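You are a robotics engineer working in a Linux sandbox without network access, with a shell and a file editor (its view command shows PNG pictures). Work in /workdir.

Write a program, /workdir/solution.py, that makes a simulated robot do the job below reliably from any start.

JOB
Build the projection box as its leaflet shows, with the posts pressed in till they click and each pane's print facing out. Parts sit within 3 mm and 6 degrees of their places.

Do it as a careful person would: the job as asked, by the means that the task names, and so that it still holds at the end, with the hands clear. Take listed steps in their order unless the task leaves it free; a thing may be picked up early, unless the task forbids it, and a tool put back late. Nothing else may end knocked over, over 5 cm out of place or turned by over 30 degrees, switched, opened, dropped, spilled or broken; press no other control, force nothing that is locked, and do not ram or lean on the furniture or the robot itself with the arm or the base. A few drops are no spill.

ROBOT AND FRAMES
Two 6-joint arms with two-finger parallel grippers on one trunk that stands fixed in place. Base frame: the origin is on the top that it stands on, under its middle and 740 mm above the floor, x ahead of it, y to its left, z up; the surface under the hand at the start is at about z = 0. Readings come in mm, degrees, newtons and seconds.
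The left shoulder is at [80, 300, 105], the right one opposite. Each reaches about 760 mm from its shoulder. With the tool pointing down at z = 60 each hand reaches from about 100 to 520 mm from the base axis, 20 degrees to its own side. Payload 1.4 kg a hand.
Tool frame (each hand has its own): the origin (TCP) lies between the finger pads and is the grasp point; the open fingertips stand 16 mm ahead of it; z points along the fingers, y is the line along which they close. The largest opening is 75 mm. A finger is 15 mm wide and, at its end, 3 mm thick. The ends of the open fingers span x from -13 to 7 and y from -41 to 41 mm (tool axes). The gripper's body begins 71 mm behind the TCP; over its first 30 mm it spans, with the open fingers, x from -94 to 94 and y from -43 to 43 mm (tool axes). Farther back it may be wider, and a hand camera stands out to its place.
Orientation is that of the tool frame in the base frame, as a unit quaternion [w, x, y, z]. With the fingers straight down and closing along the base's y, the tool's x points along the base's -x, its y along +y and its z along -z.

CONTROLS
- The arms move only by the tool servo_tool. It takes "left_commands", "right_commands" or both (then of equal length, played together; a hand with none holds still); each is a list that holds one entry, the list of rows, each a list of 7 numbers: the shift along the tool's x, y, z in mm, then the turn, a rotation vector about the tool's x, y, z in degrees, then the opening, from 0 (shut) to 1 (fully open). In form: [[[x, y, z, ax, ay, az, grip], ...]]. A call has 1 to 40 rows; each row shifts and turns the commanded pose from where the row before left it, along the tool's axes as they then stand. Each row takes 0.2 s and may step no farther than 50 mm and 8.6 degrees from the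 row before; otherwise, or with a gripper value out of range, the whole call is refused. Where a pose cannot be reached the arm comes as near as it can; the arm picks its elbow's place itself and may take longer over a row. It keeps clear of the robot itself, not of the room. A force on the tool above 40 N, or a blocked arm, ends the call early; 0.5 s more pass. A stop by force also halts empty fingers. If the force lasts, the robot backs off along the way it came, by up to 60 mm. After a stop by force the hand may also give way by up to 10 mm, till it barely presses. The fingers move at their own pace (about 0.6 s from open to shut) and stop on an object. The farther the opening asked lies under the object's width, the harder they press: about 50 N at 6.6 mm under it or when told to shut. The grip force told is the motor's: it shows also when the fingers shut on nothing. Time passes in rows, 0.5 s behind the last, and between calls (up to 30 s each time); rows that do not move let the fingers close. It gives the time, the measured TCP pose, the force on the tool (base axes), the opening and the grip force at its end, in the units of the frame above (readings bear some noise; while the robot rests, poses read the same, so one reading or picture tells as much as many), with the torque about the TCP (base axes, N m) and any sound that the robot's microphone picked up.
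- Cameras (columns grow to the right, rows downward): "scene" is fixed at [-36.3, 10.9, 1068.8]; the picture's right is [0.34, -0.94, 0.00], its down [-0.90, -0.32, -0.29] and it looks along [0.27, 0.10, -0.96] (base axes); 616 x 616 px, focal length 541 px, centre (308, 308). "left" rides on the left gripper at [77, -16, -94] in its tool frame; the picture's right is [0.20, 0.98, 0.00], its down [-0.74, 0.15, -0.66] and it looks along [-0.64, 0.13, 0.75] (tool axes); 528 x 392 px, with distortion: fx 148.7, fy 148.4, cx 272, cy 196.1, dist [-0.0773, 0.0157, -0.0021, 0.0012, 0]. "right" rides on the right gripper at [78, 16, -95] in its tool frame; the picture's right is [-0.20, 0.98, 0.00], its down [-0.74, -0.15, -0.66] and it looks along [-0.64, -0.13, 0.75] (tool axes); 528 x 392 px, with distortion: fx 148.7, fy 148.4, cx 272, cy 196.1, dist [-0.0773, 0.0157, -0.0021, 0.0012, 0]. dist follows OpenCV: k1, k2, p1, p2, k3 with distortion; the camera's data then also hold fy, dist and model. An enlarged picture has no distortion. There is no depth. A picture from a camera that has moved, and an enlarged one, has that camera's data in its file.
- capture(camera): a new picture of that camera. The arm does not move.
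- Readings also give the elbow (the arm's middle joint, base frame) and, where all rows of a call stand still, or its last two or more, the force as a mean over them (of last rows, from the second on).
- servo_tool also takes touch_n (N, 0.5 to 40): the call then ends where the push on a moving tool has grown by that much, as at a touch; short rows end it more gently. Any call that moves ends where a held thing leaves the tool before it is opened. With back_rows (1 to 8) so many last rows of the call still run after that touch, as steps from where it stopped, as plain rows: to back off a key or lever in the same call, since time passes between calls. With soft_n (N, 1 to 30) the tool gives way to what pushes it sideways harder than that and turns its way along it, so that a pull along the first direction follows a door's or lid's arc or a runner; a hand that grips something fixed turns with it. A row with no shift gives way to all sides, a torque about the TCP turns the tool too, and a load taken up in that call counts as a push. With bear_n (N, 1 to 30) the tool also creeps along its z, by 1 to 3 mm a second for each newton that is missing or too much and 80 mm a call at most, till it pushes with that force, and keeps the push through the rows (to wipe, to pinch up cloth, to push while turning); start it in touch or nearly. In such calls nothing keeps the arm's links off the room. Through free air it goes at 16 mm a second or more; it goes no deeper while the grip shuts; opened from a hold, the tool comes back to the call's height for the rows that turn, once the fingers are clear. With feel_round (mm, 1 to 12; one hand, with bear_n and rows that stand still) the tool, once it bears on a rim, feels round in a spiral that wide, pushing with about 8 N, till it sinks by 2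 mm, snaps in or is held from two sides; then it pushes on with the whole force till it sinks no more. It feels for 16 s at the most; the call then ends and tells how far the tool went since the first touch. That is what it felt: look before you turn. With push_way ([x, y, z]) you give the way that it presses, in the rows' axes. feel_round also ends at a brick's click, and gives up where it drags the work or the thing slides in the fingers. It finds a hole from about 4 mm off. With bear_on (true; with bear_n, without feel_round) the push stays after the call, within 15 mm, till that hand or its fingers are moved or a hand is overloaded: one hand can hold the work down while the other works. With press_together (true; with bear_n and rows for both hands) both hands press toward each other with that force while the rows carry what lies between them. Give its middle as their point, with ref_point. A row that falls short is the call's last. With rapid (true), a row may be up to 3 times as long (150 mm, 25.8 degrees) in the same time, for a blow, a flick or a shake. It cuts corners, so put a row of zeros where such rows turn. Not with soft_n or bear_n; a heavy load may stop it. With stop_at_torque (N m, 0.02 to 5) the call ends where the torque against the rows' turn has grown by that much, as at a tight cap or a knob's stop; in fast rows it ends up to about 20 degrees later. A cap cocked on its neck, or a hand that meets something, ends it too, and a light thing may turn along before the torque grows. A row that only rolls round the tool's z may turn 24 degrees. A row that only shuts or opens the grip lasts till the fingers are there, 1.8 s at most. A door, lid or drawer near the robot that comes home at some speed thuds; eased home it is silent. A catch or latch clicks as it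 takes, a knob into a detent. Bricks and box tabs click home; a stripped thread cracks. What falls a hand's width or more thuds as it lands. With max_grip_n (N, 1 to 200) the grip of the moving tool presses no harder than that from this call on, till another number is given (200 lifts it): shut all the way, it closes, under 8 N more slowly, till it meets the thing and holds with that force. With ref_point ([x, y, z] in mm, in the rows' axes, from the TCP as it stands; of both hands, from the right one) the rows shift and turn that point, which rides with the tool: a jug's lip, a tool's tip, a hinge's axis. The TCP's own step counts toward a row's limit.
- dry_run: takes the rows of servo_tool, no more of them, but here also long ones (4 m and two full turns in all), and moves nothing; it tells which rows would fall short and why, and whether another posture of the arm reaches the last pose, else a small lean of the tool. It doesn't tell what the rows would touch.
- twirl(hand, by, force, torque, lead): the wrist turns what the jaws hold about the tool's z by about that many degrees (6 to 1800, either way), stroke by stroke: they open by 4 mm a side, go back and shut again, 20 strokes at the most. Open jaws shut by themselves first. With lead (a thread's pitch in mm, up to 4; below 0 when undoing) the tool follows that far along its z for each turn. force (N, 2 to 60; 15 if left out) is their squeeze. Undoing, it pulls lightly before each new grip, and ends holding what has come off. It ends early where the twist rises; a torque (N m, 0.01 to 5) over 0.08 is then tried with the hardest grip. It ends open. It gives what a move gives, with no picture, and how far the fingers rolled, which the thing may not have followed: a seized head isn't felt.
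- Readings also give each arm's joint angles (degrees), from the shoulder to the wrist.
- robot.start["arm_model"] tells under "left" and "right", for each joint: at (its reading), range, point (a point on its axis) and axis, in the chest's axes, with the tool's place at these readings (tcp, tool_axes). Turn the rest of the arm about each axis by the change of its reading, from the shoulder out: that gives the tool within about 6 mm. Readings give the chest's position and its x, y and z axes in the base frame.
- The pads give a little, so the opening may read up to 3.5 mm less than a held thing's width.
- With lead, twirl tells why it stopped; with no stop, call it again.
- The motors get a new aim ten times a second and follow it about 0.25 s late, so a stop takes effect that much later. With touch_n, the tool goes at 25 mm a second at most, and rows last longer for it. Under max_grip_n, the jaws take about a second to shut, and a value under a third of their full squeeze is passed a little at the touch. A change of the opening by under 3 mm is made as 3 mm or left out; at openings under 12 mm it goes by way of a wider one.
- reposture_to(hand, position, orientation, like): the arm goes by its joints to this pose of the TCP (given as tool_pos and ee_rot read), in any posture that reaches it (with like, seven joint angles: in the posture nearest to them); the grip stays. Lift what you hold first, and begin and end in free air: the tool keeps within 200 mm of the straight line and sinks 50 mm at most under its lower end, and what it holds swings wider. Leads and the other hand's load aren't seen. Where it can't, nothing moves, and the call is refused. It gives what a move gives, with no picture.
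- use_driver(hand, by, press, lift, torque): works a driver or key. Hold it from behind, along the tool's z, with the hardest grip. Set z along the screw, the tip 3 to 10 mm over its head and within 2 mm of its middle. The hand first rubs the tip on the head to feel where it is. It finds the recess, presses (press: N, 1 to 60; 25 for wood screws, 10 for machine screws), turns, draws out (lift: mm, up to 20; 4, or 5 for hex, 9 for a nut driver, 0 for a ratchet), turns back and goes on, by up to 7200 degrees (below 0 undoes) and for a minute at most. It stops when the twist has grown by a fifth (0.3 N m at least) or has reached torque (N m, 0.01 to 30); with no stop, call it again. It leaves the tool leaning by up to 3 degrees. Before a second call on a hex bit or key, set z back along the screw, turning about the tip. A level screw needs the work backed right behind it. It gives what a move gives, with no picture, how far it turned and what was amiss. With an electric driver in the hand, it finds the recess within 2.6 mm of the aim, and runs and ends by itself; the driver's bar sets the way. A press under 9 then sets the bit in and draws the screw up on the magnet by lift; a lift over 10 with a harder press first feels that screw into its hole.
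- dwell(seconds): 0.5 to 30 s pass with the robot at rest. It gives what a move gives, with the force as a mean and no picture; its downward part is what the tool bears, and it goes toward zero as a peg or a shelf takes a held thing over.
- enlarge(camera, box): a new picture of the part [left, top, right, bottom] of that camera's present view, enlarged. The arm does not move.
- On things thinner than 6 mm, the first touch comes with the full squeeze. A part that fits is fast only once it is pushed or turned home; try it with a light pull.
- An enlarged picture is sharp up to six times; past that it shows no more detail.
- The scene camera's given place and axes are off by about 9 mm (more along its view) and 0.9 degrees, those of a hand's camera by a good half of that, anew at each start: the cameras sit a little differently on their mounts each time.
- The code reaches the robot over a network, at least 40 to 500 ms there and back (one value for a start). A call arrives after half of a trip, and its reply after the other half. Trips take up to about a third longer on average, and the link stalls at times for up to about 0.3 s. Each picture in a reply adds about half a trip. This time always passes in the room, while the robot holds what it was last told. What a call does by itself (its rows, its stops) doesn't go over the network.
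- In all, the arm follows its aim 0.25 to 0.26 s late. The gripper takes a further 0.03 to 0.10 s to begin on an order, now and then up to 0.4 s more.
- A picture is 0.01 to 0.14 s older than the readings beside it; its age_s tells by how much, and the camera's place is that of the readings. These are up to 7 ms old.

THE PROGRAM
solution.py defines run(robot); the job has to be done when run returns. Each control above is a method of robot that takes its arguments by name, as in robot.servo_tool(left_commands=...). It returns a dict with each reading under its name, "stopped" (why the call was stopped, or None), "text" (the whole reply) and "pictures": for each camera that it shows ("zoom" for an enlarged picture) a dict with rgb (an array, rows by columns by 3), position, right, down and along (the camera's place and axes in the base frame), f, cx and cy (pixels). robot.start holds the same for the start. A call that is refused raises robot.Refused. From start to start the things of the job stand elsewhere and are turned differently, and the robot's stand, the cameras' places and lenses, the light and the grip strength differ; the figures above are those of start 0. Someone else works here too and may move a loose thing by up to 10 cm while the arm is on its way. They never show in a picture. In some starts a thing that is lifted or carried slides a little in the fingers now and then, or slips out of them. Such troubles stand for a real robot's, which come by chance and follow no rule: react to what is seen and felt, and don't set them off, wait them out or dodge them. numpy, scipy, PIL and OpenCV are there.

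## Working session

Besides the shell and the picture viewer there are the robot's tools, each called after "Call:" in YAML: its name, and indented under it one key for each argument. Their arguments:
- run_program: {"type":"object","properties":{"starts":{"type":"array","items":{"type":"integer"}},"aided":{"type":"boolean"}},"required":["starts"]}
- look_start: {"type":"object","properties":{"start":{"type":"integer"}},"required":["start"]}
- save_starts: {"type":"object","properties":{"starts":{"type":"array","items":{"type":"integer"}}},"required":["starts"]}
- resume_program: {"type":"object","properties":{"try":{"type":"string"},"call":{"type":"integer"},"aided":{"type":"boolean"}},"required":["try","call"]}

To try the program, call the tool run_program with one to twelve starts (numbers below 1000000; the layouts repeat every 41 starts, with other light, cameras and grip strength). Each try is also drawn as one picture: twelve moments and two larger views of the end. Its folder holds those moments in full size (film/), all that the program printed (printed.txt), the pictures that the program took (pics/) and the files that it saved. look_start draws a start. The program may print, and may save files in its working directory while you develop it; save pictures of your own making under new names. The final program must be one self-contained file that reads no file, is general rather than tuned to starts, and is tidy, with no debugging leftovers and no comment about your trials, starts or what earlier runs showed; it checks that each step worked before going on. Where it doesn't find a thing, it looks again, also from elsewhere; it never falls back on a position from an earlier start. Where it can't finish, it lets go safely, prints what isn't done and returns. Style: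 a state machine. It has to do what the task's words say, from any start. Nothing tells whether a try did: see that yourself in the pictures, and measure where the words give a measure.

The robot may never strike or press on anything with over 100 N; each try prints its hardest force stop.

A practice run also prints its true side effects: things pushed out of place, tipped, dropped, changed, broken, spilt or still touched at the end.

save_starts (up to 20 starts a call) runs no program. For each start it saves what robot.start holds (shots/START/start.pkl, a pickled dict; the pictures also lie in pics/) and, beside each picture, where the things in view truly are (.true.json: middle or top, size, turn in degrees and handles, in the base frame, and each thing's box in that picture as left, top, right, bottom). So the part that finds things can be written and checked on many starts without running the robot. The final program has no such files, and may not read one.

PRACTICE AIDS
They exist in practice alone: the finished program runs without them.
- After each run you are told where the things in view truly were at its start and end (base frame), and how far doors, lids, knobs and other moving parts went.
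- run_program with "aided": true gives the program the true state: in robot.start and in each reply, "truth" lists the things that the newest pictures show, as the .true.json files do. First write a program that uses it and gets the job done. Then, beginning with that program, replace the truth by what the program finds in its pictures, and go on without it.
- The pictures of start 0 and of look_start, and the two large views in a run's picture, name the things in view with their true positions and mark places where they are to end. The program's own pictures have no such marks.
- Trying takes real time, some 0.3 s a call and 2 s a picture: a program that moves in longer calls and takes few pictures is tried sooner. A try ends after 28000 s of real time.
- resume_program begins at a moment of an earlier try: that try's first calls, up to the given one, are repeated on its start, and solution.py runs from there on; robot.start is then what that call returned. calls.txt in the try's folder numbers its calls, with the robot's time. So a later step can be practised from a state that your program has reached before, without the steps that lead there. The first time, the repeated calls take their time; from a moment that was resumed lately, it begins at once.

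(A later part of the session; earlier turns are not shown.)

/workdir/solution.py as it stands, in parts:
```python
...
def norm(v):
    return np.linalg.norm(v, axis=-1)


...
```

```bash
cd /workdir && cmp solution.py tmp/solution_060.py && cmp solution.py runs/060_start1051/solution.py && echo "solution.py is the file that ran"; wc -l solution.py
cat > tmp/meas.py <<'EOF'
import numpy as np
# base, block, boss, blue, green, top, 4 posts: x y z yaw
E={
1075:"253 -209 15 -159;253 -209 45 -158;268 -203 42 -104;229 -149 67 -159;192 -233 67 -69;253 -209 129 -159;290 -125 68 21;215 -293 68 21;337 -247 68 21;169 -172 68 20",
1041:"242 126 15 172;242 126 45 173;257 124 42 -129;251 190 67 172;177 135 67 -98;242 126 129 172;296 52 68 -9;187 199 68 -8;315 180 68 -98;168 71 68 -9",
1042:"263 -170 15 -152;263 -169 45 -150;277 -161 42 64;233 -113 67 -152;206 -200 67 -62;263 -170 129 -152;351 -197 68 29;290 -82 68 28;176 -143 68 27;237 -258 68 -62",
1043:"287 125 15 -108;286 126 45 -107;290 141 42 -63;224 146 67 -108;266 63 67 -18;287 126 129 -108;246 208 68 -19;328 43 68 -19;204 84 68 -19;369 166 68 -109",
1044:"267 145 15 174;266 146 45 174;282 144 42 141;273 210 67 174;202 153 67 -96;267 146 129 174;209 217 68 -97;324 74 68 -7;338 203 68 -96;195 88 68 -96",
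1045:"222 129 15 85;223 130 45 85;221 114 42 -118;287 124 67 85;228 194 67 175;222 129 129 85;282 59 68 -95;163 199 68 -95;152 70 68 -5;293 188 68 -95",
1046:"385 129 15 91;384 129 45 90;385 113 42 -10;450 130 67 91;384 194 67 -179;385 128 129 91;451 65 68 0;321 63 68 0;449 195 68 0;319 193 68 -90",
1047:"312 -33 15 -62;312 -32 45 -62;305 -18 42 -157;256 -63 67 -62;342 -90 67 28;312 -32 129 -62;339 55 68 -62;285 -120 68 -62;225 -6 68 -62;400 -60 68 -62",
1048:"329 167 15 135;328 167 45 134;340 156 42 -115;375 212 67 134;283 213 67 -136;329 168 129 134;421 166 68 -45;237 168 68 -45;330 259 68 -45;328 75 68 -46",
1049:"252 45 15 -40;252 46 45 -41;240 57 42 144;209 -4 67 -40;301 3 67 50;252 45 129 -40;244 137 68 -40;160 38 68 51;343 53 68 -130;259 -46 68 -40",
1050:"271 133 15 10;271 134 45 8;255 132 42 9;282 69 67 10;334 145 67 100;270 133 129 10;195 186 68 10;323 208 68 -81;346 80 68 -80;218 58 68 10",
1051:"335 165 15 19;335 166 45 18;320 161 42 53;357 104 67 19;396 187 67 109;335 166 129 19;252 205 68 19;418 125 68 -71;375 248 68 -71;295 83 68 19"}
for s,t in E.items():
    a=np.array([r.split() for r in t.split(';')],float); b=a[0]; c,n=np.cos(np.radians(b[3])),np.sin(np.radians(b[3]))
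    P=np.c_[(a[1:,:2]-b[:2])@np.array([[c,-n],[n,c]]),a[1:,2]]; Y=a[1:,3]-b[3]
    G=np.array([(0,0,45),(-16,0,42),(0,-65,67),(65,0,67),(0,0,129)]+[(65*np.sign(p[0]),65*np.sign(p[1]),68) for p in P[5:]])
    per=np.array([360,1,360,360,360,90,90,90,90]); dy=(Y-[0,0,0,90,0,0,0,0,0]+per/2)%per-per/2
    print(s,'worst %.1f mm, %.0f deg; corners filled %d'%(np.linalg.norm(P-G,axis=1).max(),abs(dy).max(),len({tuple(g) for g in G[5:]})))
EOF
python tmp/meas.py; head -5 runs/060_start1042/calls.txt | cut -c1-200; for d in runs/060_*; do echo $d clicks $(grep -ci click $d/calls.txt) thuds $(grep -ci thud $d/calls.txt) : $(cat $d/printed.txt | tr '\n' '|'); done; grep -n -i "start [0-9]\|trial\|debug\|earlier run\|truth" solution.py; head -14 solution.py
```

```text
solution.py is the file that ran
2584 solution.py
1075 worst 1.0 mm, 1 deg; corners filled 4
1041 worst 1.4 mm, 1 deg; corners filled 4
1042 worst 1.5 mm, 2 deg; corners filled 4
1043 worst 2.1 mm, 1 deg; corners filled 4
1044 worst 1.4 mm, 1 deg; corners filled 4
1045 worst 1.4 mm, 0 deg; corners filled 4
1046 worst 1.0 mm, 1 deg; corners filled 4
1047 worst 1.5 mm, 0 deg; corners filled 4
1048 worst 1.0 mm, 1 deg; corners filled 4
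1049 worst 1.7 mm, 1 deg; corners filled 4
1050 worst 1.8 mm, 2 deg; corners filled 4
1051 worst 1.2 mm, 1 deg; corners filled 4
1 1.3 s capture
2 1.8 s enlarge
3 5.1 s enlarge
4 7.4 s enlarge
5 11.2 s enlarge
runs/060_start1041 clicks 0 thuds 0 : The projection box is built.|
runs/060_start1042 clicks 0 thuds 0 : Setback in the state 'pick': a pose was not reached|The projection box is built.|
runs/060_start1043 clicks 0 thuds 0 : The projection box is built.|
runs/060_start1044 clicks 0 thuds 0 : Setback in the state 'locate': the post is not where it was|The projection box is built.|
runs/060_start1045 clicks 0 thuds 0 : The projection box is built.|
runs/060_start1046 clicks 0 thuds 0 : The projection box is built.|
runs/060_start1047 clicks 0 thuds 0 : The projection box is built.|
runs/060_start1048 clicks 0 thuds 0 : The projection box is built.|
runs/060_start1049 clicks 0 thuds 0 : The projection box is built.|
runs/060_start1050 clicks 0 thuds 0 : The projection box is built.|
runs/060_start1051 clicks 0 thuds 0 : The projection box is built.|
runs/060_start1075 clicks 0 thuds 0 : The projection box is built.|
"""Builds the projection box: block, boss, four posts, the two side panes and the top, in the leaflet's order.

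Parts are found and measured by fitting models of their edges to the pictures. The arms are calibrated on the base,
grasps and hand-overs are planned for each part, and each part is lined up over its seat under both hand cameras
before it is pushed home. The state machine is the class Job at the end of this file.
"""
import contextlib
import itertools

import cv2
import numpy as np
from scipy.spatial.transform import Rotation

# ----------------------------------------------------------------------------- rigid motions
```

View /workdir/runs/060_start1042/film.png

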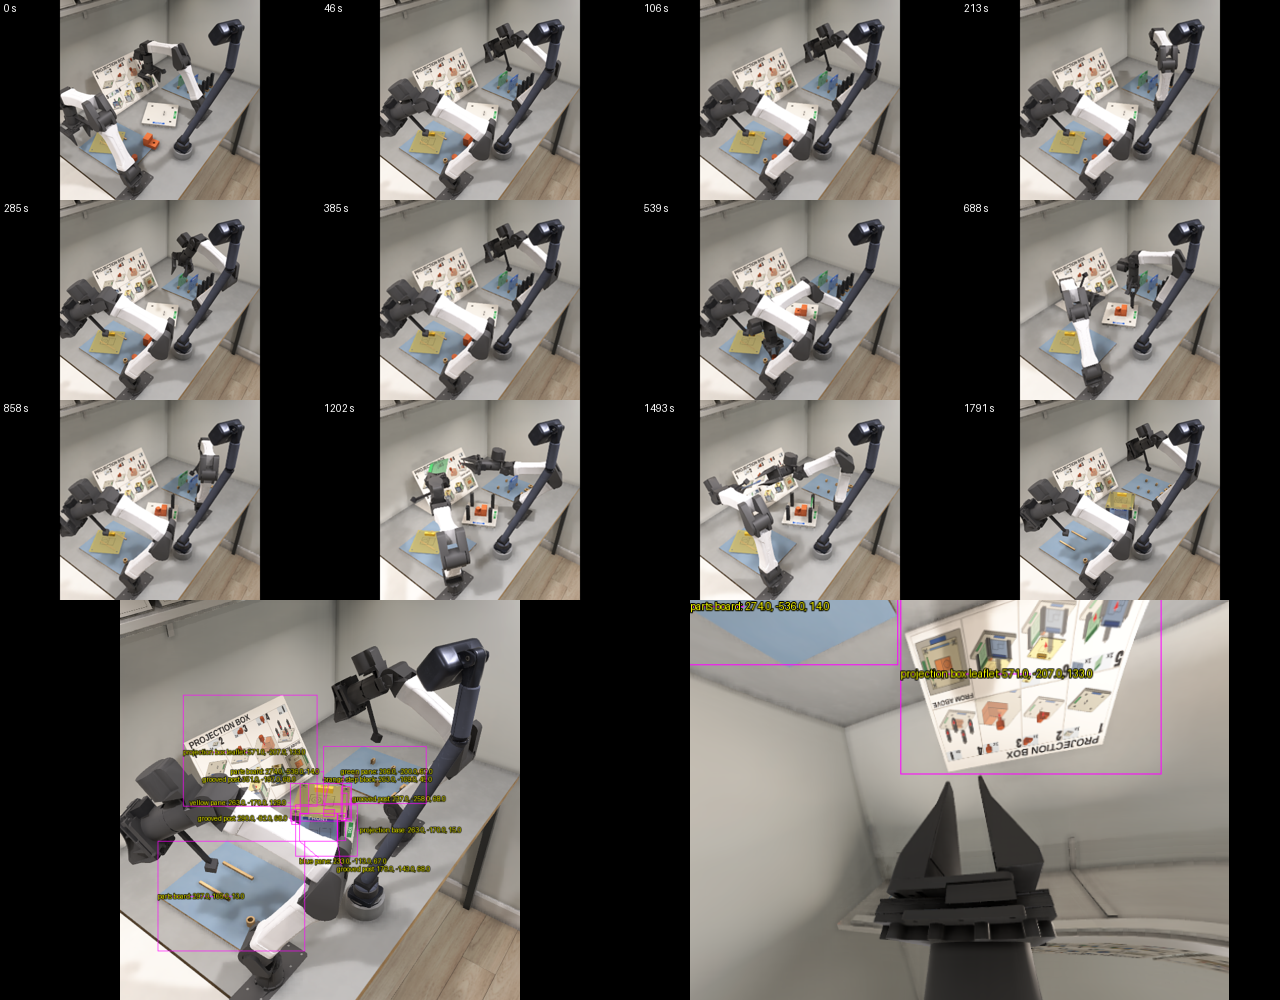

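```bash
cd /workdir && grep -n "click" solution.py; grep -n "    def press" -A24 src/j_mount.py
```

```text
746:        self.clicked = False
759:        self.clicked |= any(sound in reply["text"] for sound in ("snap", "click"))
1339:    def __init__(self, name, T, depth, entries, forces=(6, 12), clicks=False):
1341:        self.forces, self.clicks, self.thing = forces, clicks, None
1834:                cost[some] += cramped if seat.clicks else np.minimum(cramped, 4) / 2
2032:    arm.load, arm.grasp, arm.hold, arm.clicked = thing, k, inv(shape.grasps[k] @ step(slip)), False
2274:        return self.arm.clicked or self.heights.mean() < self.seat.depth - 2.8
2312:            if self.arm.clicked or (not self.seat.clicks and self.heights.mean() < 1.0):
2315:        return self.arm.clicked if self.seat.clicks else self.heights.mean() < 4.5
2533:        if not (self.seat.clicks or mounting.inspect() or mounting.inspect()):
2557:        if self.holder and self.holder.clicked and self.seat.clicks:
199:    def press(self):
200-        """Pushes the part home; tells whether it got there."""
201-        for force in self.seat.forces:
202-            try:
203-                self.arm.press(self.tip(), force)
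204-            except Trouble:
205-                break
206-            if self.arm.clicked or (not self.seat.clicks and self.heights.mean() < 1.0):
207-                break
208-        self.arm.relax()
209-        return self.arm.clicked if self.seat.clicks else self.heights.mean() < 4.5
210-
211-    def inspect(self):
212-        """Measures the part that has been let go; tells whether it sits in its seat."""
213-        goal = self.seat.T @ self.turn
214-        self.thing.cov = carry(spread(1.5, 1.5, 3, 2, 2, 2), pose(self.seat.entries.mean(0)))
215-        Z = self.measure(goal, self.thing.cov)[0]
216-        self.thing.T = self.cell.calibration.base() @ Z
217-        error = twist(inv(goal @ pose(self.thing.shape.middle)) @ Z @ pose(self.thing.shape.middle))
218-        # Pins and grooves leave no play: a part that is not in them stands high, leans, or is far off.
219-        return error[2] < 3.2 and norm(error[:2]) < 6 and norm(error[3:6 - self.thing.shape.round]) < 5
```

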